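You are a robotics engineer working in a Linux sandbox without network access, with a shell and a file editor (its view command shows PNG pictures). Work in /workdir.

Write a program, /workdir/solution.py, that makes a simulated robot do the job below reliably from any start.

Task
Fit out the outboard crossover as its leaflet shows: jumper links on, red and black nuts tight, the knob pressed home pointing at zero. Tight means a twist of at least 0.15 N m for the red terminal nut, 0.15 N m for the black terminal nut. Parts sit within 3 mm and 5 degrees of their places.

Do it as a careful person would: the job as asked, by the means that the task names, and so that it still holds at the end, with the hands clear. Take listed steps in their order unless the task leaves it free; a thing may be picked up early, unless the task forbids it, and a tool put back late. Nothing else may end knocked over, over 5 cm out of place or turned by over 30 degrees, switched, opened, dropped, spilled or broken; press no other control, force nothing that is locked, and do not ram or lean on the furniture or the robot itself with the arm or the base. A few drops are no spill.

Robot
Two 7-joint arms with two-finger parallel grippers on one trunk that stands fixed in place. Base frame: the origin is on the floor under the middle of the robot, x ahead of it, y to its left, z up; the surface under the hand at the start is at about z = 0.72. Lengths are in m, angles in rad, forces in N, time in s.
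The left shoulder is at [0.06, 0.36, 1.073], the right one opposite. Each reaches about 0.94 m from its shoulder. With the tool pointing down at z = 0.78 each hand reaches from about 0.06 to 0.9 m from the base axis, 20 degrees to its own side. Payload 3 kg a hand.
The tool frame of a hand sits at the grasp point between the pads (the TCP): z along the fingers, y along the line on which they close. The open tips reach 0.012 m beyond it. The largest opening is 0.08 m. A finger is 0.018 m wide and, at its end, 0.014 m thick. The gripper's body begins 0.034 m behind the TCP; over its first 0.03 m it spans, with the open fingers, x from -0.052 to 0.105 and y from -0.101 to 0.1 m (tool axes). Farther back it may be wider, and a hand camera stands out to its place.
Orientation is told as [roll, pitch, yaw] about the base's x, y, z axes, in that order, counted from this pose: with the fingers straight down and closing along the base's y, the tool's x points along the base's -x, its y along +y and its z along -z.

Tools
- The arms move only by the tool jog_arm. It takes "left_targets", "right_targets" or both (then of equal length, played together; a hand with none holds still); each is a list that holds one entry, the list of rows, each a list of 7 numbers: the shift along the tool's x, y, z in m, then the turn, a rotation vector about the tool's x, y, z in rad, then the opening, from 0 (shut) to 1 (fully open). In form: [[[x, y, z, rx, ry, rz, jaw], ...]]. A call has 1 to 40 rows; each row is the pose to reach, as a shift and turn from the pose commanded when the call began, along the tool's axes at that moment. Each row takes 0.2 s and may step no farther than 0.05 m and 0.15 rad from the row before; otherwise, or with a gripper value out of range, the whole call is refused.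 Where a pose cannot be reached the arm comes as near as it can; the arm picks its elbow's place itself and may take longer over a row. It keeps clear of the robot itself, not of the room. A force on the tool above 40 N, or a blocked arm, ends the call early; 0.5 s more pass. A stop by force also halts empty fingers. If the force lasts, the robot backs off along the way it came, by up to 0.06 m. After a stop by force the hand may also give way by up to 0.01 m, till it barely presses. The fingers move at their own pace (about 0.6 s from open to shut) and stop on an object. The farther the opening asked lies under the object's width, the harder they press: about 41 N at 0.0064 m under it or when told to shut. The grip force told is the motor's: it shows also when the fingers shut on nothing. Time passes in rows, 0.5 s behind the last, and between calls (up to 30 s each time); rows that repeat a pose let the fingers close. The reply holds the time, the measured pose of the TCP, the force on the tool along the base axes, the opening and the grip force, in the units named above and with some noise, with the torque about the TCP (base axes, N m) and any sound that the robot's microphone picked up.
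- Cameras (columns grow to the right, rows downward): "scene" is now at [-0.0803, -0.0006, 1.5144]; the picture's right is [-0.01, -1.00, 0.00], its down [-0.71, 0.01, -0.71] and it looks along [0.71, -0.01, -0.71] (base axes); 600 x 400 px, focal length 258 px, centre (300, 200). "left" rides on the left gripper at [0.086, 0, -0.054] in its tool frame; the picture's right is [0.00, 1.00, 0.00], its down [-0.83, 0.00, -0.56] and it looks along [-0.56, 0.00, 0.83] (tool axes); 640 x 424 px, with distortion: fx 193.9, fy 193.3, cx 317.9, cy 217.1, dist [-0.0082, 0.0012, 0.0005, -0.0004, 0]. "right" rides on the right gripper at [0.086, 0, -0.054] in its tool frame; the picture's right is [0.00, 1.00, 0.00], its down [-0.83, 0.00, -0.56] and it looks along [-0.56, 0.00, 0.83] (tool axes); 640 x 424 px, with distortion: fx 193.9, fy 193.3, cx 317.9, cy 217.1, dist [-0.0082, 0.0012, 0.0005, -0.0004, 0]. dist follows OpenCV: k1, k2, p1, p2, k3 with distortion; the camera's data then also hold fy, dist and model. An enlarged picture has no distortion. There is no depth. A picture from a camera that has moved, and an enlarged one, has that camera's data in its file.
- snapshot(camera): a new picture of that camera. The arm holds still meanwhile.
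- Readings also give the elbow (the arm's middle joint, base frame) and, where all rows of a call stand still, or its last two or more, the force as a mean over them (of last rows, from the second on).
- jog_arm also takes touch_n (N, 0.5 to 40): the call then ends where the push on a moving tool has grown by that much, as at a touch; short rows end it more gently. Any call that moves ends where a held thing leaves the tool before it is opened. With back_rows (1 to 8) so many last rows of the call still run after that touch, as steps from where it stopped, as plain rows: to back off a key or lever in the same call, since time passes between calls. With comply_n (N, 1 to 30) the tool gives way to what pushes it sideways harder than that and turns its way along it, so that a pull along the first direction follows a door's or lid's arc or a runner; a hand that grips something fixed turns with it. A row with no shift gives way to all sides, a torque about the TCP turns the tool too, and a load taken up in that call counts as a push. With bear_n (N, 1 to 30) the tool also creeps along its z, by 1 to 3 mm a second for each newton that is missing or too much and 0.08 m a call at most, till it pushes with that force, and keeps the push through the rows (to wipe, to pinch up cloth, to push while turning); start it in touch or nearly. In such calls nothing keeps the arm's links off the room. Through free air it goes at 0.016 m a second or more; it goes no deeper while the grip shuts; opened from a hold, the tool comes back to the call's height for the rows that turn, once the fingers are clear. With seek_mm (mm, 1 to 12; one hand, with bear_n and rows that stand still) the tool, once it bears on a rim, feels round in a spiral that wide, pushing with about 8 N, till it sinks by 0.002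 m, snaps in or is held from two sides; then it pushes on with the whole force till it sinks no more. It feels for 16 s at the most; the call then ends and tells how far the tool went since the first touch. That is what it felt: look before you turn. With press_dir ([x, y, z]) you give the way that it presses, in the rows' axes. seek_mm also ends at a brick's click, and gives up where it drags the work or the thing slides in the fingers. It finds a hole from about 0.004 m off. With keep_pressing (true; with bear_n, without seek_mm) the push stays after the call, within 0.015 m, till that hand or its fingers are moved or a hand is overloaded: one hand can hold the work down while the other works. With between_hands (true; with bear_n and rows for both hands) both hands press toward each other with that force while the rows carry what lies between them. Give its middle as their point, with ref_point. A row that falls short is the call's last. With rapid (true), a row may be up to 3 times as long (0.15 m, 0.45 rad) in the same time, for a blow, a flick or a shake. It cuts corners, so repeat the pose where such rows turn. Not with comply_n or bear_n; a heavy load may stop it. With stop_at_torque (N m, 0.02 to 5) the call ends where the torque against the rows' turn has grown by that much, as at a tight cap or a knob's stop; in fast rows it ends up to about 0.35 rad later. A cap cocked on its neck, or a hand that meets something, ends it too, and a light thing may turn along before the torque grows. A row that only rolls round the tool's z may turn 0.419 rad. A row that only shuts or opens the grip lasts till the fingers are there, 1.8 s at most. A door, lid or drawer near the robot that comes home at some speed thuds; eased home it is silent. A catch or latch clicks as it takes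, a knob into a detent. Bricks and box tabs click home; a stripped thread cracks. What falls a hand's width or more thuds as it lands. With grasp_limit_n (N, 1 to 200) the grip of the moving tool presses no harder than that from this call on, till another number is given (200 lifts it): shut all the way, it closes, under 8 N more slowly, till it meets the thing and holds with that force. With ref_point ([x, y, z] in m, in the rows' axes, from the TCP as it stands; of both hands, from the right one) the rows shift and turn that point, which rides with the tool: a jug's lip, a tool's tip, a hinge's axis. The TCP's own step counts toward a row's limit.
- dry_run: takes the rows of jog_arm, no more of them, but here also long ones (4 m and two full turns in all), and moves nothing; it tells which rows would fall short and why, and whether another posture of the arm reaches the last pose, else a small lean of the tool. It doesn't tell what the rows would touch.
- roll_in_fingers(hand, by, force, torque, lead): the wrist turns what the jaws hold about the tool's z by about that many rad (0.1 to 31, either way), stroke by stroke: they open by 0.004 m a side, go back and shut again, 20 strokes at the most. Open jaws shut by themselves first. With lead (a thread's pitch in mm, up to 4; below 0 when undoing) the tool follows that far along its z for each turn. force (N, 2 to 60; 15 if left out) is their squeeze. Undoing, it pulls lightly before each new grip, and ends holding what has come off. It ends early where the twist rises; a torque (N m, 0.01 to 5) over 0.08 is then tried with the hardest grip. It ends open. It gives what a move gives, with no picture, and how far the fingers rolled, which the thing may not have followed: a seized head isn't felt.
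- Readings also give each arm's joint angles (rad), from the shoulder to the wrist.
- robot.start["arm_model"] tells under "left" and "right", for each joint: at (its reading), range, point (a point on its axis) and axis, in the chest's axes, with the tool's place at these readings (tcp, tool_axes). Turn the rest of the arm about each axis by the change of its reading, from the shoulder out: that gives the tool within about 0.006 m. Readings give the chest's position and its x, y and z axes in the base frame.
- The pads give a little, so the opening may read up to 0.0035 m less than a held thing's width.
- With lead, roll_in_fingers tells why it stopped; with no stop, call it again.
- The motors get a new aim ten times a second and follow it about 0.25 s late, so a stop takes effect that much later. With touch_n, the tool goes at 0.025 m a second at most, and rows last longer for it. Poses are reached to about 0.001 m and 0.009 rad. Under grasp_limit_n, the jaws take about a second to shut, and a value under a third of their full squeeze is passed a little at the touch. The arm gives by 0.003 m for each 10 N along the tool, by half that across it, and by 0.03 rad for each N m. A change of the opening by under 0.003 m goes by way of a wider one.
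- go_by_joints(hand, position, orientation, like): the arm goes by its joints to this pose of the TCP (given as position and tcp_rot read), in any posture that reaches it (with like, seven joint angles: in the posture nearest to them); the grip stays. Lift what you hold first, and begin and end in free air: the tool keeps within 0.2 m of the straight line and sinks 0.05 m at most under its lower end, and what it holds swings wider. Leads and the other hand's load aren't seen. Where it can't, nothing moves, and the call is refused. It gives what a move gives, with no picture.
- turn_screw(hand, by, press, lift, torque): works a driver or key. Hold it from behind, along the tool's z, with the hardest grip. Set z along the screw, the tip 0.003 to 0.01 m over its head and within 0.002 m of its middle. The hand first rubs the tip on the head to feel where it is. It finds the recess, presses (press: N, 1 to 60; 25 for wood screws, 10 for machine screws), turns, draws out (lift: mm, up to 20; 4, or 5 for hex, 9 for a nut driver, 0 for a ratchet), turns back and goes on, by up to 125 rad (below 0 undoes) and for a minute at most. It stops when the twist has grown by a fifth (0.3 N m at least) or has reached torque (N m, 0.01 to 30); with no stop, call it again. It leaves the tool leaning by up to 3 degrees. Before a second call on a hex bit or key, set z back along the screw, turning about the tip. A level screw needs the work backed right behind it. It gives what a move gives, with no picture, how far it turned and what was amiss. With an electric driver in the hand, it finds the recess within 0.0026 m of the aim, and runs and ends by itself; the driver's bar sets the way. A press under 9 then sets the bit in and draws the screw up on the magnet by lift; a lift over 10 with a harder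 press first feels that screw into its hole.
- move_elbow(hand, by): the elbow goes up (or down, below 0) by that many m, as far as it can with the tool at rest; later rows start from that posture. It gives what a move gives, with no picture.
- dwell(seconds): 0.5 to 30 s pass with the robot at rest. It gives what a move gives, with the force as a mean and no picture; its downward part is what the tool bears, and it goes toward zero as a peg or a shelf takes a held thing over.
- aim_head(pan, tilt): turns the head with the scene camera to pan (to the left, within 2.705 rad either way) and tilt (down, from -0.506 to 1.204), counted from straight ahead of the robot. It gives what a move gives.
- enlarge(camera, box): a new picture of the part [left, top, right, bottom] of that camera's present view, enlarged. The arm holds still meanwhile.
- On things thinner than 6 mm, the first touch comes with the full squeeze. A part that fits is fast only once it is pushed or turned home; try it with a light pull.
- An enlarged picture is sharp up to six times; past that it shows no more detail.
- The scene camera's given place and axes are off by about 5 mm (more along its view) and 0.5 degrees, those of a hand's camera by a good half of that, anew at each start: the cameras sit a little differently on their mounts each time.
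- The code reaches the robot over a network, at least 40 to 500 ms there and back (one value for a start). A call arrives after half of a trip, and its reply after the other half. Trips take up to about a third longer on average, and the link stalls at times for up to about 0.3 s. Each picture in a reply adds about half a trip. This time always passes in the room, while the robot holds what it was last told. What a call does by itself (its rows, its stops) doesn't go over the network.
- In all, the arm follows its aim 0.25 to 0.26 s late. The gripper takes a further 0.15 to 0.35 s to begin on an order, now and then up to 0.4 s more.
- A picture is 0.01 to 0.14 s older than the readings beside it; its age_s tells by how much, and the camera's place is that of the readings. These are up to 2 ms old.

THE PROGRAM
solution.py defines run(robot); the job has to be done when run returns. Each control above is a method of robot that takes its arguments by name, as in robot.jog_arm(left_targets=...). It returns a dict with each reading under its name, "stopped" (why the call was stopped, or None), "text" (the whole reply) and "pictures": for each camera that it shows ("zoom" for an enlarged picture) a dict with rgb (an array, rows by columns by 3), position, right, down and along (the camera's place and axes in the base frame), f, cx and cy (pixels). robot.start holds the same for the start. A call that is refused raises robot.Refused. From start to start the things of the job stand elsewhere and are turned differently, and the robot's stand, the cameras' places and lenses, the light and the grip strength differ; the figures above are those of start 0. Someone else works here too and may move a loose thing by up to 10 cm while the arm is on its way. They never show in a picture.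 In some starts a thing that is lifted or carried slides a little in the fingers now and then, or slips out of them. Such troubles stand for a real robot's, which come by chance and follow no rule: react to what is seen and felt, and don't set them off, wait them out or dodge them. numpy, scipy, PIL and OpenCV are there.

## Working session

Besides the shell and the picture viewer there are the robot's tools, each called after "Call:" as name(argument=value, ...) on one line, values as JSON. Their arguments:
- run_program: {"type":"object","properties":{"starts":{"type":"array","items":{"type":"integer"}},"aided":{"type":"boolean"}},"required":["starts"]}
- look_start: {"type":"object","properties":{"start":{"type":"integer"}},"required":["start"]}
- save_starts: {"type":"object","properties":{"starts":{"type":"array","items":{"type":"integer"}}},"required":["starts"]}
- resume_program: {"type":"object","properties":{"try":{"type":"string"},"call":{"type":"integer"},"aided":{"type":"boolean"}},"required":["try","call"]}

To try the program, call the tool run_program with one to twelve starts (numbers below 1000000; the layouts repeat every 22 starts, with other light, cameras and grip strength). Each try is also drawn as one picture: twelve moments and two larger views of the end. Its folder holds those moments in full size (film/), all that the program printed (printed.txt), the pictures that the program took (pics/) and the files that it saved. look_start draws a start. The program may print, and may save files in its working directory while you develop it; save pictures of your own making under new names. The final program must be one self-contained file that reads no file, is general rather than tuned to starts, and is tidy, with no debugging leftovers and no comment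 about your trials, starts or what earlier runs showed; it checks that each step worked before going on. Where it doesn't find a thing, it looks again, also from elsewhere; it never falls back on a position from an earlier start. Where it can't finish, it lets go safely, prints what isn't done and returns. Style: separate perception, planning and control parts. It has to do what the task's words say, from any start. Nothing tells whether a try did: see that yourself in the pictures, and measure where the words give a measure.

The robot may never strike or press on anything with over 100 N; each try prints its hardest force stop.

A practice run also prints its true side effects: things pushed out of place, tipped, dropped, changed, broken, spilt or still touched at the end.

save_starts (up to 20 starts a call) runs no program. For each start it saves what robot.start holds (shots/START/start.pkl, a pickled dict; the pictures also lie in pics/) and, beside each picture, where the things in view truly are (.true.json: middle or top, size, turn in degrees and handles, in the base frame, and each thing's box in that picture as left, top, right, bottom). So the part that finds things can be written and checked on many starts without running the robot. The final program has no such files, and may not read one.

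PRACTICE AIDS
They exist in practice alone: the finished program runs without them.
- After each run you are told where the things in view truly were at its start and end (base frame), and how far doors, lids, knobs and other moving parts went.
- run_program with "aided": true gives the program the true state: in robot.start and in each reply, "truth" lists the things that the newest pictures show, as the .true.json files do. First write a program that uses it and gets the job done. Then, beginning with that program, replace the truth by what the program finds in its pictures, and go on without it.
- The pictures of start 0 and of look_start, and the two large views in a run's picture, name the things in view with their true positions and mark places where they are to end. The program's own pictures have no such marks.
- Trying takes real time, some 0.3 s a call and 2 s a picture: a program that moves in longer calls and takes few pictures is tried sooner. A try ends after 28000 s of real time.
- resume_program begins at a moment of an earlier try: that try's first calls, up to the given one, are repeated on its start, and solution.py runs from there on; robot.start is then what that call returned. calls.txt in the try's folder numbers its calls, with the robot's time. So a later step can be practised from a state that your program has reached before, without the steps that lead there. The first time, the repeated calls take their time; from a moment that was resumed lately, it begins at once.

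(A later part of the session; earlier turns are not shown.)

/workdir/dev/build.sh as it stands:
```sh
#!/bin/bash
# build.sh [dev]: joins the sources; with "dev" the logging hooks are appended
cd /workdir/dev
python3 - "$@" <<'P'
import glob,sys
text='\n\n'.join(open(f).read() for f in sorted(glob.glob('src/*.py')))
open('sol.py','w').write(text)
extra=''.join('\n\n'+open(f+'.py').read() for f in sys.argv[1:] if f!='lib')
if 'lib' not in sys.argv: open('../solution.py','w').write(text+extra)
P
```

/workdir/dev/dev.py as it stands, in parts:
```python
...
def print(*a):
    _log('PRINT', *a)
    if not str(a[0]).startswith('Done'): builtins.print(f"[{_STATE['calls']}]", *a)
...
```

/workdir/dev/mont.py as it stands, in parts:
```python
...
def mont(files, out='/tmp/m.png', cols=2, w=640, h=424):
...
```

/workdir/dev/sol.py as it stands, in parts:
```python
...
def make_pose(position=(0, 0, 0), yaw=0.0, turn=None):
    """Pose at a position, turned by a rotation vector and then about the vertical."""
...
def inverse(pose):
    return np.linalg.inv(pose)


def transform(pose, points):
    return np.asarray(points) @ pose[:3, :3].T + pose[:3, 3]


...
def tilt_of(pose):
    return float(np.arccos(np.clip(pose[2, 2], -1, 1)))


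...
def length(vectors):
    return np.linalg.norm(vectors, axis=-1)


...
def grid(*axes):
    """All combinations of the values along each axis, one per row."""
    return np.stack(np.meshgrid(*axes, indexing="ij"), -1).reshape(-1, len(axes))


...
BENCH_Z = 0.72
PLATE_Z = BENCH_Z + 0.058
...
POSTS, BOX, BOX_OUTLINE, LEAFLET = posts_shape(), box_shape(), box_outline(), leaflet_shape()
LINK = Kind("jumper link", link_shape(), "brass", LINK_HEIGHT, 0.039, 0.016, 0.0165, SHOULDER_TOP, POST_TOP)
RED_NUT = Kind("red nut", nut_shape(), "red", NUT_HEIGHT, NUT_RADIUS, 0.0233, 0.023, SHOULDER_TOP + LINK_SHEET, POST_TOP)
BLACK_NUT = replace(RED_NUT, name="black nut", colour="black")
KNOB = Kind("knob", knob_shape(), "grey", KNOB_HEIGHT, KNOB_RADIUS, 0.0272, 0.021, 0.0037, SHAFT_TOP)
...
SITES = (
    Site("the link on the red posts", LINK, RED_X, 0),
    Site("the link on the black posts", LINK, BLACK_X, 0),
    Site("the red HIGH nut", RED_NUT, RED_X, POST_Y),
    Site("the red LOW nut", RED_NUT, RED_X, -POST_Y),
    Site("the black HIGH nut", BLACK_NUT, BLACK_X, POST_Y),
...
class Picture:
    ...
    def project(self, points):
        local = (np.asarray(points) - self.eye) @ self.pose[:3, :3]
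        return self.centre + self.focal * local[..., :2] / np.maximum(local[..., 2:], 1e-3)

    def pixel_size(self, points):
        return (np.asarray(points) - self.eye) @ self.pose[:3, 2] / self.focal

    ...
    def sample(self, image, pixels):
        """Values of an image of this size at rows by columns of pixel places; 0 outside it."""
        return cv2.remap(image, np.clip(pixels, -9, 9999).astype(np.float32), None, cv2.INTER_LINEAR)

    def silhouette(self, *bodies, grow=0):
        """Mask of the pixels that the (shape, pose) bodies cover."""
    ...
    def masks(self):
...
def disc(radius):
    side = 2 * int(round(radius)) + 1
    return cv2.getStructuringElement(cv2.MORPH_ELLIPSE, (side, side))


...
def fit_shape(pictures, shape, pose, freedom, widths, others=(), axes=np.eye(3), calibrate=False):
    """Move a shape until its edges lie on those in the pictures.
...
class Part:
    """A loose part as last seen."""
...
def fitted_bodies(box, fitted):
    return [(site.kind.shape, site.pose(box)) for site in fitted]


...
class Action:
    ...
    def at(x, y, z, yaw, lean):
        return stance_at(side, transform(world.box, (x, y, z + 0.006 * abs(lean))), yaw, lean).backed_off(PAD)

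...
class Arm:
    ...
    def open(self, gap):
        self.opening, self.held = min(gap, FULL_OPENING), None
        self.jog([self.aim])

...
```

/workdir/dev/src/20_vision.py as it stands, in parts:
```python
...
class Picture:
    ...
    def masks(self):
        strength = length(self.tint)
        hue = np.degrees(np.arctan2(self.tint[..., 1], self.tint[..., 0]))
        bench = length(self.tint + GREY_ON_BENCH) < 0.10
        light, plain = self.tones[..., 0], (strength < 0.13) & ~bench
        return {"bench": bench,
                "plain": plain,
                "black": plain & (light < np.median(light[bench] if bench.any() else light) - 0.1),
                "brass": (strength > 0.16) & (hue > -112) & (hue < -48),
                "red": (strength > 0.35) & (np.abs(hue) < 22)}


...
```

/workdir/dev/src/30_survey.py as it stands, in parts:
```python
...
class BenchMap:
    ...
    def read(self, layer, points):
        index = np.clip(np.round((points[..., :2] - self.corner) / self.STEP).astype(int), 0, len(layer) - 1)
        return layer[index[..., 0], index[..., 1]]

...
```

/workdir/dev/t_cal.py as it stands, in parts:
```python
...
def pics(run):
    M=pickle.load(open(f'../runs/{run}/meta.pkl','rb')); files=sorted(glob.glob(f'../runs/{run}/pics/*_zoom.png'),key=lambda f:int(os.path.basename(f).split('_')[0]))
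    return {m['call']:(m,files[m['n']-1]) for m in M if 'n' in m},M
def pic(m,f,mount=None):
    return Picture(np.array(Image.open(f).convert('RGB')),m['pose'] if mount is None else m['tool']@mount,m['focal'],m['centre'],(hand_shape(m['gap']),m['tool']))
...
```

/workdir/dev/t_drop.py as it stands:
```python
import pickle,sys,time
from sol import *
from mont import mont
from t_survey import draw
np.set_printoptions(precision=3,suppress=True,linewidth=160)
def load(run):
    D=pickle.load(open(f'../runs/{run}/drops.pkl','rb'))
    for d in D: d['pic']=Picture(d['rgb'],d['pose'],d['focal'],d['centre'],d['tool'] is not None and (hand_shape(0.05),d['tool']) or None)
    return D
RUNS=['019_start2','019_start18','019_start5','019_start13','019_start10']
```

```bash
cd /workdir/dev; cat t_cal.py | head -40; echo ----; cat dev.py; echo ----; cat drop.py; echo ----; cat ed.py; cat mont.py; ls /workdir /workdir/dev; nproc
```

```text
from t_drop import *
import glob,os
from PIL import Image
def pics(run):
    M=pickle.load(open(f'../runs/{run}/meta.pkl','rb')); files=sorted(glob.glob(f'../runs/{run}/pics/*_zoom.png'),key=lambda f:int(os.path.basename(f).split('_')[0]))
    return {m['call']:(m,files[m['n']-1]) for m in M if 'n' in m},M
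def pic(m,f,mount=None):
    return Picture(np.array(Image.open(f).convert('RGB')),m['pose'] if mount is None else m['tool']@mount,m['focal'],m['centre'],(hand_shape(m['gap']),m['tool']))
if __name__=='__main__':
  import re
  for run in sorted(os.listdir('../runs')):
    if run[:3] not in('013','014','018'): continue
    P,M=pics(run); calls=sorted(P); log=open(f'../runs/{run}/log.txt').read()
    for side in SIDES:
        c=[k for k in calls if P[k][0]['side']==side][:3]
        if len(c)<3: continue
        ps=[pic(*P[k],HAND_MOUNT) for k in c]
        box=[m for m in M if m.get('fit')=='box' and m['call']==c[0]][-1]['pose']
        nd=[l for l in log.split('\n') if l.startswith('PRINT Done') or f'pic{c[0]} ' in l]; fitted=SITES[:[i for i,l in enumerate(nd) if 'fit' in l.split()[0]][0]]
        t0=time.time(); f=calibrate_camera(ps,make_pose((0.008,-0.006,0))@box,fitted)
        if f is None: print(run,side,'NONE'); continue
        d=inverse(HAND_MOUNT)@inverse(P[c[0]][0]['tool'])@ps[0].pose
        print(run,side,len(fitted),f"s{f.support:.2f} old s{[m for m in M if m.get('fit')=='box' and m['call']==c[0]][-1]['support']:.2f}",d[:3,3]*1000,np.degrees(Rotation.from_matrix(d[:3,:3]).as_rotvec()),(f.pose-box)[:2,3]*1000,f"{time.time()-t0:.1f}s")
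----
# ---- development hooks (not part of the program)
import pickle, time, traceback, builtins
np.set_printoptions(precision=4, suppress=True, linewidth=220)
_T0 = time.time(); _META = []; _STATE = {'pics': 0, 'calls': 0, 'time': 0}
def _log(*a):
    with open('log.txt', 'a') as f: builtins.print(*a, file=f)
def print(*a):
    _log('PRINT', *a)
    if not str(a[0]).startswith('Done'): builtins.print(f"[{_STATE['calls']}]", *a)
def _desc(T):
    return 'None' if T is None else f"{(T[:3,3]*1000).round(1)} yaw {np.degrees(yaw_of(T)):.1f} tilt {np.degrees(min(tilt_of(T), np.pi-tilt_of(T))):.1f}"
_call = Rig.call
def _logged_call(self, control, **k):
    r = _call(self, control, **k); _STATE['calls'] += 1
    if 'pictures' in r and 'zoom' in (r['pictures'] or {}): _STATE['pics'] += 1
    if control in ('jog_arm', 'go_by_joints'):
        side = k.get('hand') or ('left' if 'left_targets' in k else 'right'); a = self.arms[side]; s = stance_of(side, a.pose)
        opt = {n: v for n, v in k.items() if 'targets' not in n} if control == 'jog_arm' else 'GO'; rows = k.get(side + '_targets', [[]])[0]
        _log(f"  {_STATE['calls']} t{r['time']:.0f} {side[0]} n{len(rows)} {opt or ''} p{(s.position*1000).round(1)} y{s.yaw:.2f} l{s.lean:.2f} q{a.read('joint angles')[2]:.1f} gap{a.gap*1000:.1f} g{a.read('grasp_force'):.0f} F{a.read('contact_force')} T{a.read('ft_torque')[2]} {r['stopped'] or ''} {r.get('heard') or ''}")
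    return r
Rig.call = _logged_call
_look = Arm.look
def _logged_look(self, points):
    p = _look(self, points); p.index = _STATE['calls']
    _META.append(dict(call=p.index, n=_STATE['pics'], pose=p.pose, focal=p.focal, centre=p.centre + 0.5, gap=self.gap, tool=self.pose, side=self.side))
    return p
Arm.look = _logged_look
_fit = fit_shape
def fit_shape(pictures, shape, pose, *a, **k):
    f = _fit(pictures, shape, pose, *a, **k)
    name = {id(BOX): 'box', id(LINK.shape): 'link', id(RED_NUT.shape): 'nut', id(KNOB.shape): 'knob'}.get(id(shape))
    if name == 'box' or k.get('axes') is not None or len(a) > 3: _log(f"    fit {name} pic{getattr(pictures[0], 'index', 'S')} s{f.support:.2f} n{f.found} {_desc(f.pose)}")
    _META.append(dict(fit=name, call=getattr(pictures[0], 'index', None), pose=f.pose, start=pose, support=f.support))
    return f
def _trace(owner, name, show=None):
    fn = getattr(owner, name) if owner else globals()[name]
    def wrapped(*a, **k):
        if owner: _log(f"> {name} {[x.name if isinstance(x, Site) else x.side if isinstance(x, Arm) else x.kind.name if isinstance(x, Part) else '' for x in a[1:3]]} call {_STATE['calls']} real {time.time()-_T0:.0f}")
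        r = fn(*a, **k)
        if show: _log(f"    = {name} {show(r, a)}")
        return r
    setattr(owner, name, wrapped) if owner else globals().__setitem__(name, wrapped)
for _n in [n for n in vars(Job) if callable(vars(Job)[n]) and n not in ('__init__', 'run', 'advance', 'travel', 'park', 'take', 'nearer_side', 'view_stance', 'note_part', 'stance_over', 'close_in', 'let_go', 'track_box', 'read_scene', 'choose_action', 'calibrate', 'missing_kinds', 'note_finds', 'draw_back', 'swing_back', 'stroke', 'measure_box')]: _trace(Job, _n)
_trace(Job, 'read_scene', lambda r, a: f"box {_desc(a[0].world.box)} leaflet {_desc(a[0].world.leaflet)} " + ' '.join(f"{p.kind.colour}{p.xy.round(3)}" for p in a[0].world.parts))
_trace(Job, 'calibrate', lambda r, a: _desc(inverse(HAND_MOUNT) @ a[1].mount))
_trace(None, 'measure_held', lambda r, a: _desc(r) + ' from ' + _desc(a[3]))
_trace(None, 'measure_part', lambda r, a: f'{len(a[0])} views {r[0].kind.name} s{r[1]:.2f} mid {(r[0].middle*1000).round(1)} yaw {np.degrees(yaw_of(r[0].pose)):.0f} tilt {np.degrees(tilt_of(r[0].pose)):.0f}')
_trace(None, 'find_on_box', lambda r, a: f'{a[3].name} ' + ' '.join(f'{p.middle.round(3)}' for p in r[:4]))
_trace(None, 'measure_on_site', lambda r, a: _desc(r))
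_trace(None, 'plan_action', lambda r, a: r and f"{r.grasp.side} {r.part and r.part.kind.name} {r.site and r.site.name} goal {r.goal and (r.goal.position, round(r.goal.yaw,2), r.goal.lean)} at {r.grasp.stance.position} y{r.grasp.stance.yaw:.2f} l{r.grasp.stance.lean} w{r.grasp.width} play{r.grasp.play}")
_run = run
def run(robot):
    try: _run(robot)
    except Exception: _log(traceback.format_exc()); raise
    finally: pickle.dump(_META, open('meta.pkl', 'wb')); _log('real', round(time.time() - _T0), _STATE)
----
# ---- development hook: lets go of carried parts, to exercise the recovery
_DROP = dict(rng=None, left={LINK: 2, RED_NUT: 1, BLACK_NUT: 1, KNOB: 2}, on=False, pending=None)
_follow = Arm.follow
def _dropping_follow(self, stances, step, *a, **k):
    if _DROP['rng'] is None: _DROP['rng'] = np.random.default_rng(int(abs(self.rig.robot.start['left_position'][0]) * 1e6) + DROP_SEED)
    rng = _DROP['rng']
    if self.held and _DROP['on'] and len(stances) > 4 and _DROP['left'][self.held.kind] > 0 and rng.random() < 0.75:
        _DROP['left'][self.held.kind] -= 1
        n = max(2, int(len(stances) * rng.uniform(0.55, 0.97)))
        _follow(self, stances[:n], step, *a, **k)
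        name = self.held.kind.name; self.open(self.gap + 0.008); self.shut()
        _DROP['pending'] = name
        raise Dropped(f'DEV let go of the {name}')
    return _follow(self, stances, step, *a, **k)
Arm.follow = _dropping_follow
_line_up = Job.line_up
def _flagged(self, arm, site):
    _DROP['on'] = True
    try: return _line_up(self, arm, site)
    finally: _DROP['on'] = False
Job.line_up = _flagged
_call2 = Rig.call
def _truth_call(self, control, **k):
    r = _call2(self, control, **k)
    for t in r.get('truth') or []:
        if any(w in t['name'] for w in ('link', 'nut', 'knob')):
            _META.append(dict(truth=t, at=_STATE['calls']))
    if control == 'snapshot' and r.get('truth'):
        _log('    TRUTH ' + '; '.join(f"{t['name'].split()[0]} {np.round(t['centre'], 3)} t{t.get('tilt', 0)}" for t in r['truth'] if any(w in t['name'] for w in ('link', 'nut', 'knob'))))
    return r
Rig.call = _truth_call
DROP_SEED = 0
----
class Ed:
    def __init__(s,p): s.p='src/'+p; s.t=open(s.p).read()
    def rep(s,a,b,n=1):
        assert s.t.count(a)==n,(a,s.t.count(a)); s.t=s.t.replace(a,b); return s
    def between(s,a,b,new):
        assert s.t.count(a)==1,(a,s.t.count(a))
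        i=s.t.index(a); j=len(s.t) if b is None else s.t.index(b,i+1); s.t=s.t[:i]+new+s.t[j:]; return s
    def save(s): open(s.p,'w').write(s.t)
import sys, numpy as np
from PIL import Image, ImageDraw
def mont(files, out='/tmp/m.png', cols=2, w=640, h=424):
    ims=[]
    for f in files:
        im=Image.open(f).convert('RGB') if isinstance(f,str) else Image.fromarray(f)
        sc=min(w/im.width,h/im.height); im=im.resize((int(im.width*sc),int(im.height*sc)),Image.LANCZOS)
        c=Image.new('RGB',(w,h)); c.paste(im,(0,0))
        if isinstance(f,str): ImageDraw.Draw(c).text((3,3),'/'.join(f.split('/')[-3::2]),fill=(255,255,0))
        ims.append(np.array(c))
    while len(ims)%cols: ims.append(np.zeros_like(ims[0]))
    Image.fromarray(np.vstack([np.hstack(ims[i:i+cols]) for i in range(0,len(ims),cols)])).save(out)
if __name__=='__main__':
    cols=int(sys.argv[1]); w=int(sys.argv[2])
    mont(sys.argv[3:],cols=cols,w=w,h=int(w*424/640))
/workdir:
dev
pics
runs
shots
solution.py
start0

/workdir/dev:
base.py
build.sh
collect.py
dev.py
drop.py
e1.py
e2.py
e3.py
e4.py
e5.py
e6.py
e7.py
e8.py
e9.py
ed.py
ev.sh
exp1.py
exp2.py
exp3.py
lg.sh
meas.py
meas2.py
meas3.py
meas4.py
meas5.py
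mont.py
show.sh
sol.py
src
t_cal.py
t_drop.py
t_find.py
t_knob.py
t_knob2.py
t_plan.py
t_rest.py
t_survey.py
truths.py
2
```

```bash
cd /workdir/dev; cat t_rest.py; cat lg.sh ev.sh; ls /workdir/runs 2>/dev/null | tail -30
```

```text
from t_drop import *
rng=np.random.default_rng(0)
K={'jumper link':LINK,'red terminal nut':RED_NUT,'black terminal nut':BLACK_NUT,'treble knob':KNOB}
n=0; ims=[]
for r in RUNS:
    c=[d for d in load(r) if d['tag']=='close']
    for a,b in zip(c[::2],c[1::2]):
        t=a['truth']; kind=K[t['name']]; z=PLATE_Z if t['centre'][2]>PLATE_Z else BENCH_Z
        g=Part(kind,make_pose((*(t['centre'][:2]+rng.uniform(-.004,.004,2)),z),np.radians(t['yaw'])+np.pi/2+rng.uniform(-.2,.2)))
        if kind is LINK:
            f=[p for p in find_parts(a['pic'],a['box'],None) if length(p.xy-t['centre'][:2])<0.02]; 
            if f: g=f[0]
        o=f"{n} {kind.colour} t{t.get('tilt',0)} z{t['centre'][2]:.3f}"
        for pics in ([a['pic']],[a['pic'],b['pic']]):
            t0=time.time(); p,s=measure_part(pics,g,[(BOX,a['box'])],g); tl=np.degrees(tilt_of(p.pose))
            o+=f" | {p.kind.colour} s{s:.2f} t{tl:.0f} e{length(p.xy-t['centre'][:2])*1000:.1f} "+('BAD ' if abs(tl-t.get('tilt',0))>15 or p.kind is not kind else '')
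        print(o,f"{time.time()-t0:.1f}s"); n+=1
#!/bin/bash
# lg.sh RUN FROM TO [width]
awk -v a=$2 -v b=$3 '/^  [0-9]+ t/{n=$1} /^> .* call [0-9]+/{for(i=1;i<=NF;i++) if($i=="call") n=$(i+1)} n>=a && n<=b' /workdir/runs/$1/log.txt | sed -e "s/'grasp_limit_n'/gl/; s/'stop_at_torque'/sat/; s/'touch_n'/tn/; s/stopped in row/STOP/; s/(left hand): //; s/(right hand): //; s/; the commanded pose is now the measured one\.*//; s/the push on the tool.*/touch/; s/the torque against.*/torque/" -e 's/  */ /g' | cut -c1-${4:-170}
#!/bin/bash
# ev.sh RUN FROM TO [width]: events only
./lg.sh $1 $2 $3 400 | grep -E "PRINT|TRUTH|= (measure_part|find_on_box|plan_action|measure_on_site|measure_held)|^> (search|resume|slide|press|turn)" | sed -E "/TRUTH/ s/(; )?[a-z]+ \[[^]]*0.(73|728|729|792|796) *\] t0//g" | sed 's/np.float64//g; s/array//; s/Trying again: //; s/measure_//' | cut -c1-${4:-190}
014_start4
014_start5
014_start6
014_start7
014_start8
014_start9
015_start7
016_start2
017_start2
018_start18
018_start2
019_start1
019_start10
019_start13
019_start18
019_start2
019_start5
019_start9
020_start0
020_start1
020_start10
020_start14
020_start3
020_start7
021_start13
021_start17
021_start2
021_start5
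021_start8
021_start9
```

```bash
cd /workdir/dev; cat t_drop.py | head -30; ./build.sh lib; cat > t_show.py <<'E'
from t_cal import *
from mont import mont
def show(run,calls,cols=3,w=520):
    P,M=pics(run); mont([P[c][1] for c in calls],cols=cols,w=w,h=int(w*424/640))
if __name__=='__main__':
    show(sys.argv[1],[int(c) for c in sys.argv[2:]])
E
python3 - <<'E'
from t_cal import *
for run,a,b in (('021_start2',490,650),('021_start13',40,130),('021_start9',40,70)):
    P,M=pics(run); print(run,[c for c in sorted(P) if a<c<b])
E
./ev.sh 021_start2 470 650 220 | head -40
```

```text
import pickle,sys,time
from sol import *
from mont import mont
from t_survey import draw
np.set_printoptions(precision=3,suppress=True,linewidth=160)
def load(run):
    D=pickle.load(open(f'../runs/{run}/drops.pkl','rb'))
    for d in D: d['pic']=Picture(d['rgb'],d['pose'],d['focal'],d['centre'],d['tool'] is not None and (hand_shape(0.05),d['tool']) or None)
    return D
RUNS=['019_start2','019_start18','019_start5','019_start13','019_start10']
021_start2 [501, 504, 507, 510, 514, 524, 527, 530, 541, 544, 547, 550, 553, 560, 562, 605, 607, 610, 629, 632, 635, 638, 644, 647]
021_start13 [41, 62, 80, 83, 86, 89, 95, 98, 109, 111, 118, 120, 127]
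021_start9 [53, 56, 59, 62]
 = on_site [-68.1 29.1 7.8] yaw -0.0 tilt 0.2
PRINT Done: the red HIGH nut.
 = plan_action right red nut the red LOW nut goal None at [ 0.7797 -0.1344 0.743 ] y-0.27 l0 w0.0233 play0.016
 = part 1 views red nut s0.00 mid [ 780.7 -137.4 731.7] yaw 75 tilt 90
 = part 2 views red nut s0.00 mid [ 779.7 -137.4 731.7] yaw 75 tilt 90
PRINT the red nut is not where it was seen.
 TRUTH ; red [ 0.725 -0.084 0.788] t0
> search_parts [] call 497 real 922
 = plan_action right None None goal (([ 0.6705, -0.016 , 0.801 ]), 1.38, 0) at [ 0.6805 -0.016 0.801 ] y1.38 l0 w0.016 play0.016
> slide_box ['right', ''] call 510 real 937
 = plan_action right red nut None goal (([ 0.7917, -0.1856, 0.7429]), (2.98), 0.15) at [ 0.8217 -0.0956 0.7429] y2.98 l0.15 w0.0233 play0.016
 = part 1 views red nut s0.00 mid [ 825.6 -102.8 732.6] yaw 15 tilt 47
 = part 2 views red nut s0.00 mid [819.6 -96.8 731.7] yaw 15 tilt 90
PRINT the red nut is not where it was seen.
 TRUTH ; red [ 0.718 -0.084 0.788] t0
> search_parts [] call 537 real 965
 = find_on_box red nut [ 0.72 -0.081 0.788] [ 0.721 -0.08 0.788]
 = plan_action right red nut the red LOW nut goal None at [ 0.7202 -0.0805 0.801 ] y1.05 l0 w0.0233 play0.016
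 = part 1 views red nut s0.92 mid [717.5 -84.7 788. ] yaw -0 tilt 0
 = plan_action right red nut the red LOW nut goal None at [ 0.7175 -0.0847 0.801 ] y0.79 l0 w0.0233 play0.016
 = held [-0. -0.1 23.2] yaw 45.0 tilt 0.0 from [ 0. 0. 23.] yaw 45.0 tilt 0.0
 = on_site [-68.1 -29. 7.8] yaw 0.0 tilt 0.1
PRINT Done: the red LOW nut.
 = plan_action right black nut the black HIGH nut goal None at [ 0.6339 -0.2437 0.743 ] y0.18 l0 w0.0233 play0.016
 = part 1 views black nut s0.86 mid [ 629.6 -236.1 730. ] yaw -0 tilt 0
 = plan_action right black nut the black HIGH nut goal None at [ 0.6296 -0.2361 0.743 ] y0.26 l0 w0.0233 play0.016
PRINT DEV let go of the black nut.
 TRUTH ; black [ 0.668 -0.044 0.803] t0
> search_parts [] call 625 real 1086
 = find_on_box black nut [ 0.685 -0.056 0.788] [ 0.684 -0.045 0.788]
 = plan_action left black nut the black HIGH nut goal None at [ 0.6848 -0.0558 0.801 ] y-0.53 l0 w0.0233 play0.016
 = part 1 views knob s0.63 mid [677.7 -49.9 787.6] yaw -0 tilt 180
 = part 2 views knob s0.42 mid [678.5 -50.3 787.6] yaw -0 tilt 180
PRINT the black nut is not where it was seen.
 TRUTH ; black [ 0.668 -0.044 0.803] t0
```

```bash
cd /workdir/dev; python3 - <<'E'
from t_cal import *
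from mont import mont
fs=[]
for run,cs in (('021_start2',(632,635,638)),('021_start2',(544,547,550)),('021_start13',(83,86,89))):
    P,M=pics(run); fs+=[P[c][1] for c in cs]
mont(fs,cols=3,w=520,h=345)
E
```

```text
(no output)
```

View /tmp/m.png

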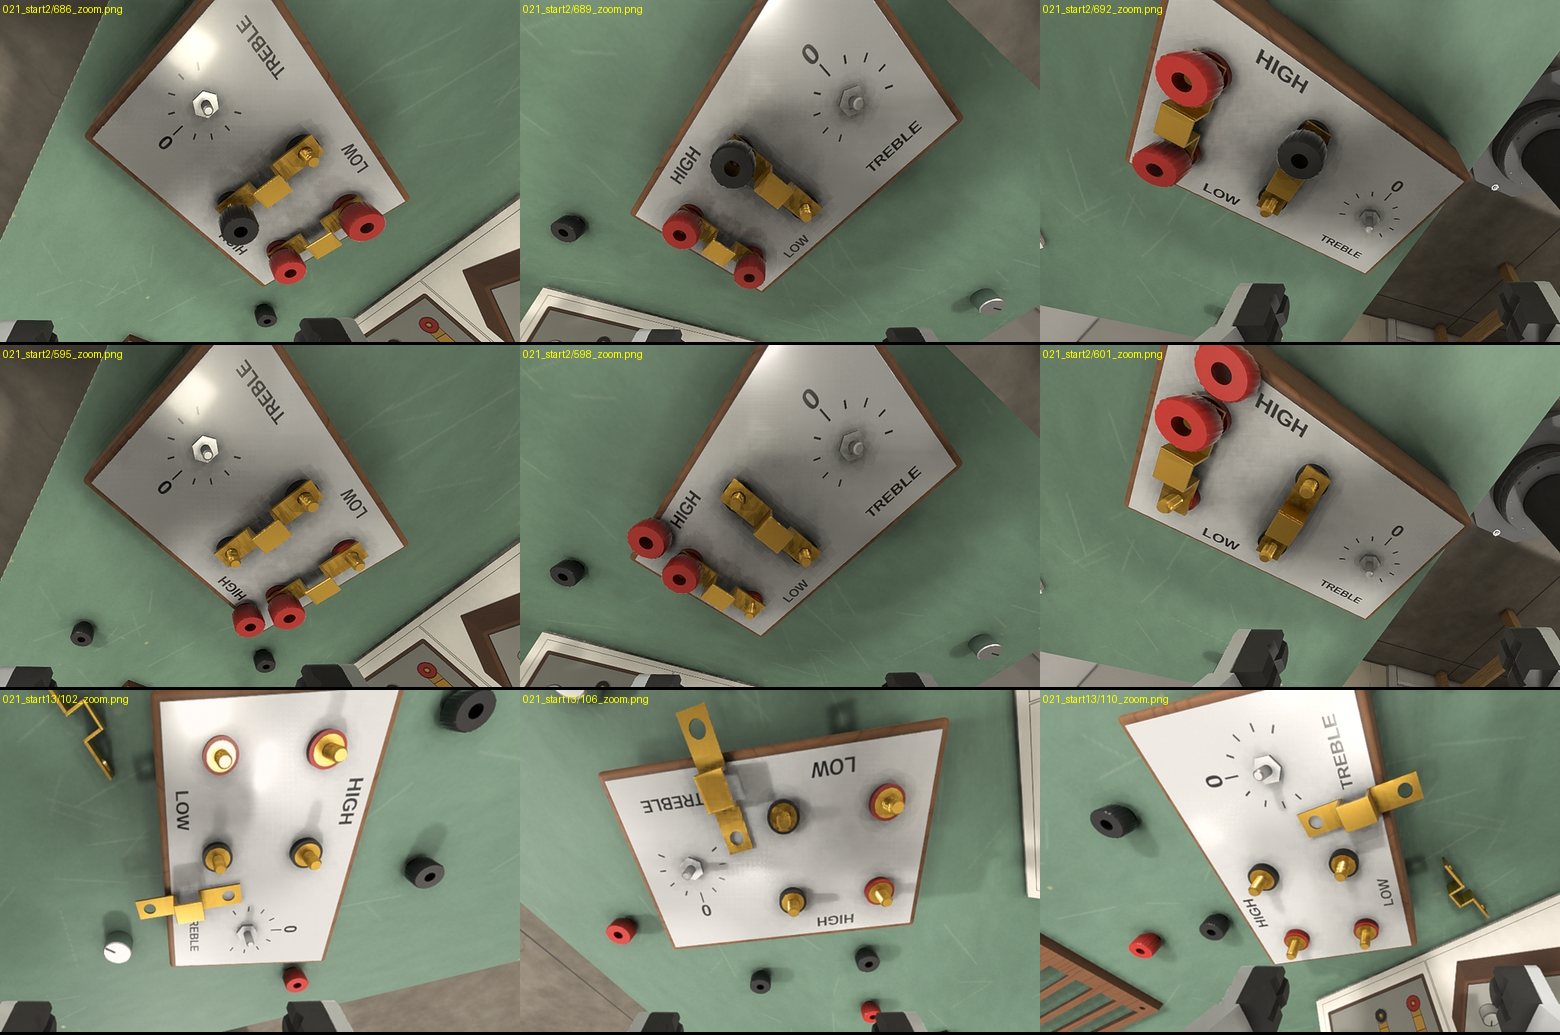

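```bash
cd /workdir/dev; cat > seek.py <<'E'
from sol import *
def colour_score(picture, kind, unclear, place):
    """For each pixel: up to 1 within the kind's colour, down to -2 away from it, and 0 on the `unclear` bodies."""
    pixel = picture.pixel_size(place)
    neutral = picture.silhouette(*unclear, grow=0.001 / pixel) | picture.hand_mask
    possible = (picture.masks[kind.colour] | neutral).astype(np.uint8)
    depth = cv2.distanceTransform(possible, cv2.DIST_L2, 3) - cv2.distanceTransform(1 - possible, cv2.DIST_L2, 3)
    return np.where(neutral, 0, np.clip(0.5 + depth * pixel / 0.0015, -2, 1)).astype(np.float32)


def seek_part(pictures, kind, cells, known, unclear, debug=False):
    """The best fit of a part in any attitude among the cells, led by where its colour shows in all pictures; or None."""
    scores = [colour_score(picture, kind, unclear, cells.mean((0,1))) for picture in pictures]

    def likeness(points):
        return sum(picture.sample(score, picture.project(points)) for picture, score in zip(pictures, scores))

    def rate(turns, places):
        return likeness(np.einsum("nij,kj->nki", turns.as_matrix(), marks) + places[:, None]).mean(1)

    seeds = cells[likeness(cells) > 1.1]
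    if len(seeds) < 10:
        return None
    rng = np.random.default_rng(0)
    marks = np.vstack([points for points, _ in kind.shape.curves]) - (0, 0, kind.height / 2)
    marks = marks[rng.choice(len(marks), 60, replace=False)]
    turns = Rotation.random(20000, rng)
    places = rng.choice(seeds, 20000) - turns.apply(rng.choice(marks, 20000)) * rng.random((20000, 1))
    best = np.argsort(-rate(turns, places))[:400]
    turns, places = turns[best], places[best]
    rating = rate(turns, places)
    for size in np.geomspace(0.005, 0.0005, 150):
        tried = (Rotation.from_rotvec(rng.normal(0, size / kind.radius, places.shape)) * turns, places + rng.normal(0, size / 2, places.shape))
        new = rate(*tried)
        better = new > rating
        turns = Rotation.from_quat(np.where(better[:, None], tried[0].as_quat(), turns.as_quat()))
        places, rating = np.where(better[:, None], tried[1], places), np.maximum(new, rating)
    poses = []
    for k in np.argsort(-rating):
        pose = make_pose(places[k], turn=turns[k].as_rotvec()) @ make_pose((0, 0, -kind.height / 2))
        if len(poses) < 20 and all(pose[:3, 2] @ other[:3, 2] < 0.95 or length(pose[:3, 3] - other[:3, 3]) > 0.005 for other in poses):
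            poses.append(pose)
    fits = [fit_shape(pictures, kind.shape, pose, (0.01,) * 3 + (0.3,) * 3, (0.003, 0.002, 0.0015, 0.001, 0.0007, 0.0005), known) for pose in poses]
    if debug: print(len(seeds), rating.max().round(2), [f"{f.support:.2f}" for f in fits])
    return max(fits, key=lambda fit: fit.evidence)
E
cat > t_seek.py <<'E'
from t_cal import *
from seek import *
def case(run,calls,kind,nfit,onbox=True,at=None):
    P,M=pics(run); ps=[pic(*P[c]) for c in calls]
    box=[m for m in M if m.get('fit')=='box' and m['call'] and m['call']<=calls[0] and m['support']>0.55][-1]['pose']
    fitted=SITES[:nfit] if isinstance(nfit,int) else [SITES[i] for i in nfit]
    known=[(BOX,box),*fitted_bodies(box,fitted)]
    if onbox:
        cells=transform(box,grid(np.arange(-.12,.12,.002),np.arange(-.09,.09,.002),np.arange(0.001,.04,.003))).reshape(120,-1,3)
        unclear=[(POSTS,box),*known[1:]]
    else:
        cells=grid(at[0]+np.arange(-.05,.05,.002),at[1]+np.arange(-.05,.05,.002),BENCH_Z+np.arange(0.001,.03,.003)); cells=cells.reshape(-1,10,3); unclear=known
    t0=time.time(); f=seek_part(ps,kind,cells,known,unclear,True)
    if f is None: print(run,calls,kind.name,None); return
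    p=Part(kind,f.pose); tr=[m['truth'] for m in M if 'truth' in m and m['at']<=calls[-1]+3][-14:]
    t=min(tr,key=lambda t:length(np.array(t['centre'])-p.middle))
    print(run,calls,kind.name,f"s{f.support:.2f} n{f.found}",p.middle,f"tilt {np.degrees(tilt_of(p.pose)):.0f} | truth {t['name']} {t['centre']} {t.get('tilt',0)} {time.time()-t0:.1f}s")
    return ps,p
if __name__=='__main__':
    case('021_start2',(632,635,638),BLACK_NUT,4)
    case('021_start2',(544,547,550),RED_NUT,3)
    case('021_start2',(544,547,550),BLACK_NUT,3)
    case('021_start2',(544,547,550),LINK,3)
    case('021_start13',(83,86,89),LINK,0)
    case('021_start13',(83,86,89),RED_NUT,0)
    case('021_start13',(83,86,89),BLACK_NUT,0)
    case('021_start9',(53,56,59),LINK,0,False,(0.735,0.07))
    case('021_start9',(53,56,59),LINK,0)
E
python3 t_seek.py
```

```text
3386 2.0 ['0.17', '0.23', '0.27', '0.26', '0.04', '0.20', '0.00', '0.08', '0.09', '0.18', '0.28', '0.08', '0.17', '0.18', '0.09', '0.18', '0.31', '0.25', '0.31', '0.03']
021_start2 (632, 635, 638) black nut s0.31 n84 [ 0.532 -0.06   0.809] tilt 98 | truth black terminal nut [0.668, -0.044, 0.803] 0 3.3s
1596 2.83 ['0.58', '0.48', '0.71', '0.62', '0.54', '0.54', '0.61', '0.70', '0.47', '0.58', '0.36', '0.64', '0.58', '0.47', '0.56', '0.47', '0.42', '0.63', '0.46', '0.53']
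021_start2 (544, 547, 550) red nut s0.71 n238 [ 0.719 -0.085  0.788] tilt 19 | truth red terminal nut [0.718, -0.084, 0.788] 0 2.3s
2326 2.0 ['0.32', '0.32', '0.08', '0.09', '0.08', '0.26', '0.08', '0.12', '0.09', '0.14', '0.26', '0.08', '0.29', '0.07', '0.23', '0.11', '0.12', '0.10', '0.08', '0.22']
021_start2 (544, 547, 550) black nut s0.32 n87 [ 0.531 -0.057  0.804] tilt 98 | truth jumper link [0.673, -0.016, 0.792] 0 2.5s
021_start2 (544, 547, 550) jumper link None
2174 2.7 ['0.87', '0.76', '0.48', '0.74', '0.38', '0.41', '0.38', '0.46', '0.29', '0.38', '0.34', '0.48', '0.83', '0.38', '0.82', '0.39', '0.48', '0.57', '0.82', '0.39']
021_start13 (83, 86, 89) jumper link s0.87 n689 [0.551 0.075 0.785] tilt 1 | truth jumper link [0.551, 0.075, 0.786] 0 3.2s
021_start13 (83, 86, 89) red nut None
196 0.46 ['0.55', '0.41', '0.47', '0.44', '0.34', '0.48', '0.41', '0.43', '0.44', '0.55', '0.47', '0.58', '0.49', '0.42', '0.42', '0.42', '0.46', '0.46', '0.50', '0.48']
021_start13 (83, 86, 89) black nut s0.58 n52 [0.58  0.102 0.773] tilt 65 | truth jumper link [0.551, 0.075, 0.786] 0 2.2s
5764 2.0 ['0.56', '0.46', '0.54', '0.47', '0.47', '0.34', '0.44', '0.48', '0.49', '0.55', '0.41', '0.31', '0.42', '0.47', '0.41', '0.38', '0.40', '0.44', '0.48', '0.39']
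021_start9 (53, 56, 59) jumper link s0.56 n254 [0.742 0.102 0.713] tilt 85 | truth jumper link [0.746, 0.082, 0.728] 0 2.3s
1355 2.02 ['0.38', '0.34', '0.36', '0.37', '0.44', '0.38', '0.45', '0.43', '0.35', '0.48', '0.45', '0.54', '0.48', '0.58', '0.48', '0.48', '0.39', '0.46', '0.46', '0.50']
021_start9 (53, 56, 59) jumper link s0.58 n285 [0.732 0.039 0.76 ] tilt 83 | truth jumper link [0.73, 0.065, 0.728] 180 2.7s
```

```bash
cd /workdir/dev; python3 - <<'E'
from t_cal import *
from mont import mont
ims=[]
for run,cs,col in (('021_start2',(632,635,638),'black'),('021_start9',(53,56,59),'brass')):
    P,M=pics(run)
    for c in cs:
        p=pic(*P[c]); im=p.rgb.copy(); m=p.masks[col]; im[m]=im[m]//2+np.array([127,0,127],np.uint8); ims.append(im)
        if col=='black':
            l=p.tones[...,0]; print('bench',np.median(l[p.masks['bench']]), np.percentile(l[p.masks['plain']],[2,5,25,50,75]))
mont(ims,cols=3,w=520,h=345)
E
```

```text
bench 4.7480764 [3.864 4.121 4.54  4.888 5.166]
bench 4.7463517 [3.866 4.086 4.676 4.862 5.091]
bench 4.710086 [3.539 3.727 4.093 4.711 4.983]
```

View /tmp/m.png

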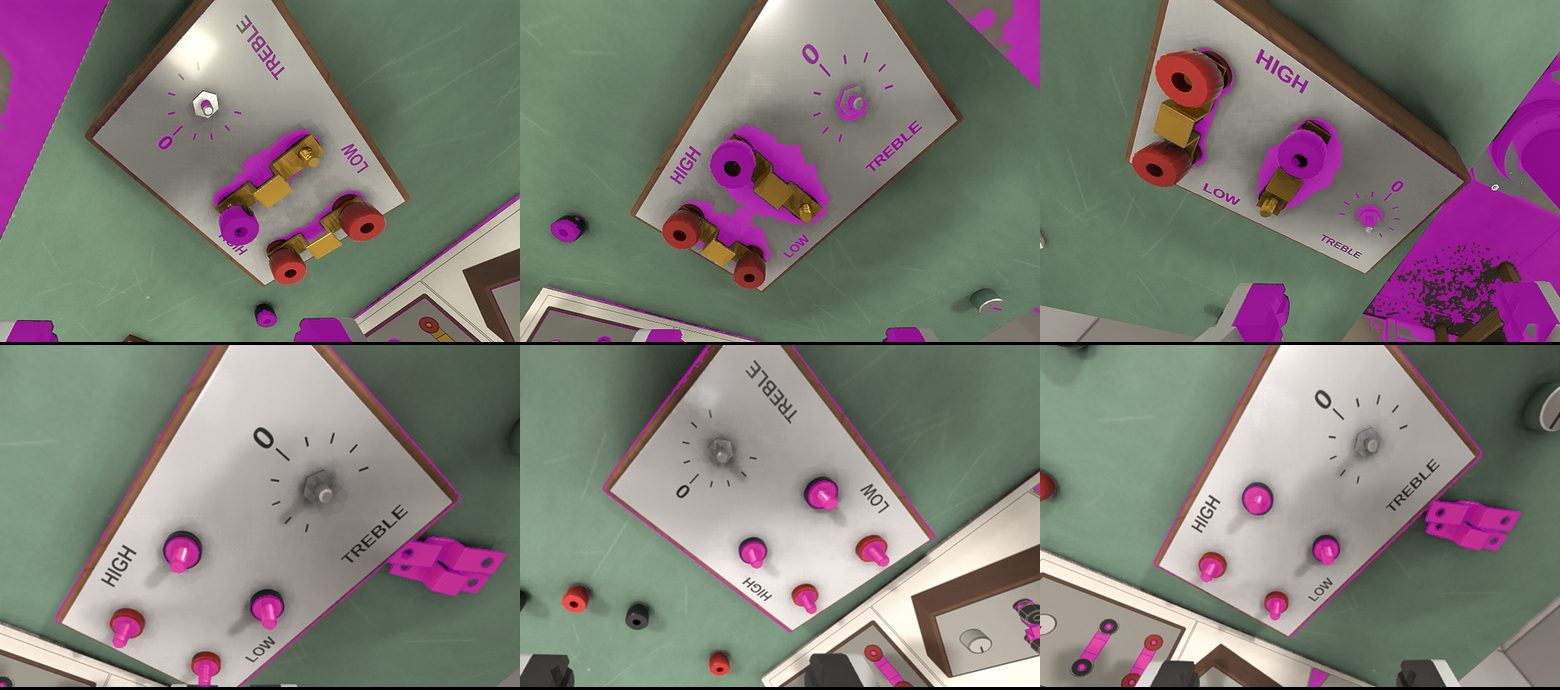

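```bash
cd /workdir/dev; python3 - <<'E'
from t_cal import *
# brightness of black nuts against the bench in close pictures
for run in ('020_start0','020_start1','020_start3','020_start7','020_start10','020_start14','021_start5','021_start17','021_start2'):
    P,M=pics(run); out=[]
    for m in M:
        if m.get('fit')=='nut' and m['support']>0.8 and m['call'] in P and m['call'] not in [o[0] for o in out]:
            p=pic(*P[m['call']]); s=p.silhouette((RED_NUT.shape,m['pose'])); s=cv2.erode(s.astype(np.uint8),disc(3))>0; s&=~p.hand_mask
            if p.masks['red'][s].mean()>0.3 or p.masks['bench'].sum()<500: continue
            b=np.median(p.tones[...,0][p.masks['bench']]); out.append((m['call'],np.percentile(p.tones[...,0][s]-b,[10,50,90]).round(2),p.masks['plain'][s].mean().round(2)))
    print(run,' '.join(f"{o[1]}{o[2]}" for o in out[:4]))
E
```

```text
020_start0 [-0.86 -0.48 -0.45]0.7 [-0.77 -0.46 -0.41]0.71 [-1.64 -0.47 -0.31]0.97 [-1.57 -0.57 -0.53]0.77
020_start1 [-1.44 -0.6  -0.57]0.84 [-1.98 -1.02 -0.66]1.0 [-1.68 -0.55 -0.5 ]0.81 [-1.93 -0.91 -0.67]1.0
020_start3 [-1.35 -0.91 -0.59]0.68 [-1.61 -0.62 -0.58]0.83 [-1.07 -0.57 -0.51]0.74 [-2.03 -0.94 -0.66]1.0
020_start7 [-1.78 -0.71 -0.39]0.77 [-1.99 -1.18 -0.84]0.98 [-1.56 -1.14 -0.85]0.99 [-1.86 -1.13 -0.83]0.99
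020_start10 [-1.47 -0.56 -0.48]0.86 [-0.87  0.05  0.21]0.73 [-1.68 -0.49 -0.46]0.82 [-1.66 -0.57 -0.4 ]1.0
020_start14 [-1.56 -0.63 -0.61]0.85 [-2.08 -1.06 -0.85]1.0 [-1.52 -0.59 -0.55]0.81 [-1.96 -0.88 -0.67]1.0
021_start5 [-1.57 -0.64 -0.61]0.85 [-1.94 -0.89 -0.66]0.93 [-0.95 -0.82 -0.61]1.0 [-1.64 -0.43 -0.37]0.8
021_start17 [-1.39 -0.63 -0.6 ]0.83 [-1.85 -0.97 -0.83]1.0 [-1.15 -0.84 -0.76]0.96 [-1.45 -0.77 -0.68]0.75
021_start2 [-1.5  -0.65 -0.6 ]0.85 [-1.63 -0.66 -0.61]0.81 [-1.01 -0.62 -0.58]0.75 [-0.93 -0.57 -0.54]0.68
```

```bash
cd /workdir/dev; sed -i 's/if bench.any() else light) - 0.1)/if bench.any() else light) - 0.33)/' src/20_vision.py; ./build.sh lib; python3 - <<'E'
s=open('seek.py').read()
s=s.replace('''    fits = [fit_shape(pictures, kind.shape, pose, (0.01,) * 3 + (0.3,) * 3, (0.003, 0.002, 0.0015, 0.001, 0.0007, 0.0005), known) for pose in poses]
    if debug: print(len(seeds), rating.max().round(2), [f"{f.support:.2f}" for f in fits])
    return max(fits, key=lambda fit: fit.evidence)''','''    def fitted(pose):
        return fit_shape(pictures, kind.shape, pose, (0.01,) * 3 + (0.3,) * 3, (0.003, 0.002, 0.0015, 0.001, 0.0007, 0.0005), known)
    fits = sorted(map(fitted, poses), key=lambda fit: -fit.evidence)
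    first = fits[0].support
    lift = make_pose((0, 0, kind.height / 2))
    fits += [fitted(fit.pose @ lift @ make_pose(turn=rng.normal(0, 0.003 / kind.radius, 3)) @ inverse(lift)) for fit in fits[:4] for _ in range(5)]
    if debug: print(len(seeds), rating.max().round(2), round(first,2), end=' ')
    return max(fits, key=lambda fit: fit.evidence)''')
open('seek.py','w').write(s)
E
sed -i 's/np.arange(-.12,.12,.002),np.arange(-.09,.09,.002)/np.arange(-.11,.11,.002),np.arange(-.076,.076,.002)/; s/reshape(120,-1,3)/reshape(110,-1,3)/' t_seek.py; python3 t_seek.py
cat > t_seek2.py <<'E'
from t_drop import *
from seek import *
K={'jumper link':LINK,'red terminal nut':RED_NUT,'black terminal nut':BLACK_NUT,'treble knob':KNOB}
n=0
for r in RUNS:
    c=[d for d in load(r) if d['tag']=='close']
    for a,b in zip(c[::2],c[1::2]):
        t=a['truth']; kind=K[t['name']]; z=PLATE_Z if t['centre'][2]>PLATE_Z else BENCH_Z; n+=1
        if kind is KNOB: continue
        at=t['centre'][:2]+np.array([.008,-.006]); R=kind.radius+.02
        cells=grid(at[0]+np.arange(-R,R,.002),at[1]+np.arange(-R,R,.002),z+np.arange(0.001,.03,.003)).reshape(-1,10,3)
        known=[(BOX,a['box'])]; t0=time.time()
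        f=seek_part([a['pic'],b['pic']],kind,cells,known,known if z==BENCH_Z else [(POSTS,a['box'])],True)
        if f is None: print(n,'None'); continue
        p=Part(kind,f.pose); tl=np.degrees(tilt_of(p.pose))
        print(n,kind.colour,f"t{t.get('tilt',0)} z{t['centre'][2]:.3f} | s{f.support:.2f} t{tl:.0f} e{length(p.middle-t['centre'])*1000:.1f}",'BAD' if abs(tl-t.get('tilt',0))>15 else '',f"{time.time()-t0:.1f}s")
E
python3 t_seek2.py
```

```text
1192 1.73 0.55 021_start2 (632, 635, 638) black nut s0.56 n221 [ 0.668 -0.044  0.808] tilt 173 | truth black terminal nut [0.668, -0.044, 0.803] 0 4.9s
1596 2.83 0.71 021_start2 (544, 547, 550) red nut s0.83 n275 [ 0.718 -0.084  0.788] tilt 1 | truth red terminal nut [0.718, -0.084, 0.788] 0 4.7s
563 1.05 0.56 021_start2 (544, 547, 550) black nut s0.84 n58 [ 0.675 -0.008  0.776] tilt 66 | truth jumper link [0.673, -0.016, 0.792] 0 4.1s
021_start2 (544, 547, 550) jumper link None
2016 2.67 0.87 021_start13 (83, 86, 89) jumper link s0.87 n691 [0.551 0.075 0.785] tilt 1 | truth jumper link [0.551, 0.075, 0.786] 0 5.5s
021_start13 (83, 86, 89) red nut None
021_start13 (83, 86, 89) black nut None
5764 2.0 0.56 021_start9 (53, 56, 59) jumper link s0.67 n310 [0.741 0.097 0.718] tilt 89 | truth jumper link [0.746, 0.082, 0.728] 0 4.3s
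638 2.02 0.54 021_start9 (53, 56, 59) jumper link s0.62 n330 [0.726 0.025 0.787] tilt 84 | truth jumper link [0.73, 0.065, 0.728] 180 5.6s
705 1.25 0.58 1 black t0 z0.730 | s0.59 t173 e4.6 BAD 3.2s
901 1.45 0.63 2 black t0 z0.730 | s0.90 t1 e1.0  3.2s
905 1.7 0.85 3 red t0 z0.730 | s0.87 t1 e0.4  3.6s
963 1.74 0.76 5 red t90 z0.790 | s0.76 t85 e0.6  2.8s
1655 1.66 0.82 6 brass t90 z0.728 | s0.83 t90 e0.5  3.6s
1974 1.75 0.93 7 brass t0 z0.728 | s0.93 t0 e0.2  4.1s
1137 1.88 0.58 8 black t0 z0.788 | s0.65 t1 e0.5  2.5s
1040 1.81 0.72 10 red t90 z0.790 | s0.77 t90 e0.9  2.9s
889 1.58 0.73 11 black t90 z0.790 | s0.74 t90 e0.5  3.8s
1811 1.81 0.86 12 brass t0 z0.728 | s0.87 t0 e0.1  4.6s
1007 1.83 0.67 13 brass t90 z0.728 | s0.70 t91 e0.3  4.3s
1065 1.81 0.8 14 red t90 z0.732 | s0.83 t91 e0.6  3.0s
1136 1.89 0.9 15 red t0 z0.730 | s0.92 t1 e0.7  3.2s
910 1.45 0.76 16 black t0 z0.730 | s0.87 t2 e1.1  2.6s
1001 1.63 0.77 17 red t90 z0.732 | s0.78 t90 e0.9  2.6s
874 1.37 0.68 18 black t0 z0.730 | s0.91 t2 e0.5  2.9s
1039 1.81 0.75 19 brass t90 z0.728 | s0.75 t91 e0.7  4.4s
1757 1.75 0.85 20 brass t0 z0.728 | s0.85 t1 e0.4  4.4s
2361 1.99 0.45 22 brass t0 z0.728 | s0.45 t71 e29.0 BAD 3.4s
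936 1.53 0.7 23 black t0 z0.730 | s0.80 t2 e1.0  3.6s
1125 1.86 0.58 25 red t0 z0.730 | s0.90 t0 e0.6  2.7s
582 0.8 0.49 26 black t90 z0.732 | s0.89 t90 e0.7  2.9s
1666 1.76 0.87 27 brass t0 z0.728 | s0.88 t1 e0.6  4.9s
784 1.43 0.79 28 black t180 z0.730 | s0.80 t180 e0.4  3.0s
1074 1.81 0.9 29 red t47 z0.790 | s0.92 t47 e0.8  2.9s
1004 1.72 0.49 30 black t0 z0.788 | s0.76 t0 e0.6  3.1s
1015 1.88 0.72 31 red t180 z0.730 | s0.80 t1 e4.6 BAD 2.9s
2199 1.66 0.87 33 brass t0 z0.728 | s0.88 t0 e0.4  5.0s
3436 1.69 0.89 34 brass t0 z0.728 | s0.90 t0 e56.8  4.4s
```

```bash
cd /workdir/dev; python3 - <<'E'
s=open('seek.py').read()
s=s.replace('''    lift = make_pose((0, 0, kind.height / 2))
    fits += [fitted(fit.pose @ lift @ make_pose(turn=rng.normal(0, 0.003 / kind.radius, 3)) @ inverse(lift)) for fit in fits[:4] for _ in range(5)]
''','''    pivot = make_pose((0, 0, 0.64 * kind.height))
    for _ in range(2):
        fits += [fitted(fit.pose @ pivot @ make_pose(turn=rng.normal(0, 0.002 / kind.radius, 3)) @ make_pose(turn=(0, flip, 0)) @ inverse(pivot))
                 for fit in fits[:2] for flip in (0, 0, np.pi, np.pi)]
        fits.sort(key=lambda fit: -fit.evidence)
''')
open('seek.py','w').write(s)
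E
python3 t_seek.py; python3 t_seek2.py | awk '/BAD/ || /s0\.[0-6]/'; python3 - <<'E'
from t_drop import *
n=0; ims=[]
for r in RUNS:
    c=[d for d in load(r) if d['tag']=='close']
    for a,b in zip(c[::2],c[1::2]):
        n+=1
        if n in(22,): ims+=[a['rgb'],b['rgb']]
mont(ims,cols=2,w=520,h=345)
E
```

```text
1192 1.73 0.55 021_start2 (632, 635, 638) black nut s0.84 n307 [ 0.668 -0.044  0.803] tilt 1 | truth black terminal nut [0.668, -0.044, 0.803] 0 4.2s
1596 2.83 0.71 021_start2 (544, 547, 550) red nut s0.82 n272 [ 0.718 -0.084  0.788] tilt 1 | truth red terminal nut [0.718, -0.084, 0.788] 0 3.8s
563 1.05 0.56 021_start2 (544, 547, 550) black nut s0.68 n82 [ 0.674 -0.025  0.777] tilt 95 | truth jumper link [0.673, -0.016, 0.792] 0 3.6s
021_start2 (544, 547, 550) jumper link None
2016 2.67 0.87 021_start13 (83, 86, 89) jumper link s0.87 n691 [0.551 0.075 0.785] tilt 1 | truth jumper link [0.551, 0.075, 0.786] 0 5.0s
021_start13 (83, 86, 89) red nut None
021_start13 (83, 86, 89) black nut None
5764 2.0 0.56 021_start9 (53, 56, 59) jumper link s0.70 n360 [0.746 0.091 0.724] tilt 91 | truth jumper link [0.746, 0.082, 0.728] 0 4.3s
638 2.02 0.54 021_start9 (53, 56, 59) jumper link s0.61 n316 [0.725 0.022 0.79 ] tilt 82 | truth jumper link [0.73, 0.065, 0.728] 180 4.3s
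1137 1.88 0.58 8 black t0 z0.788 | s0.65 t0 e0.4  2.7s
2361 1.99 0.45 22 brass t0 z0.728 | s0.52 t71 e27.4 BAD 3.4s
582 0.8 0.49 26 black t90 z0.732 | s0.50 t29 e4.6 BAD 2.5s
1015 1.88 0.72 31 red t180 z0.730 | s0.76 t0 e4.7 BAD 2.3s
```

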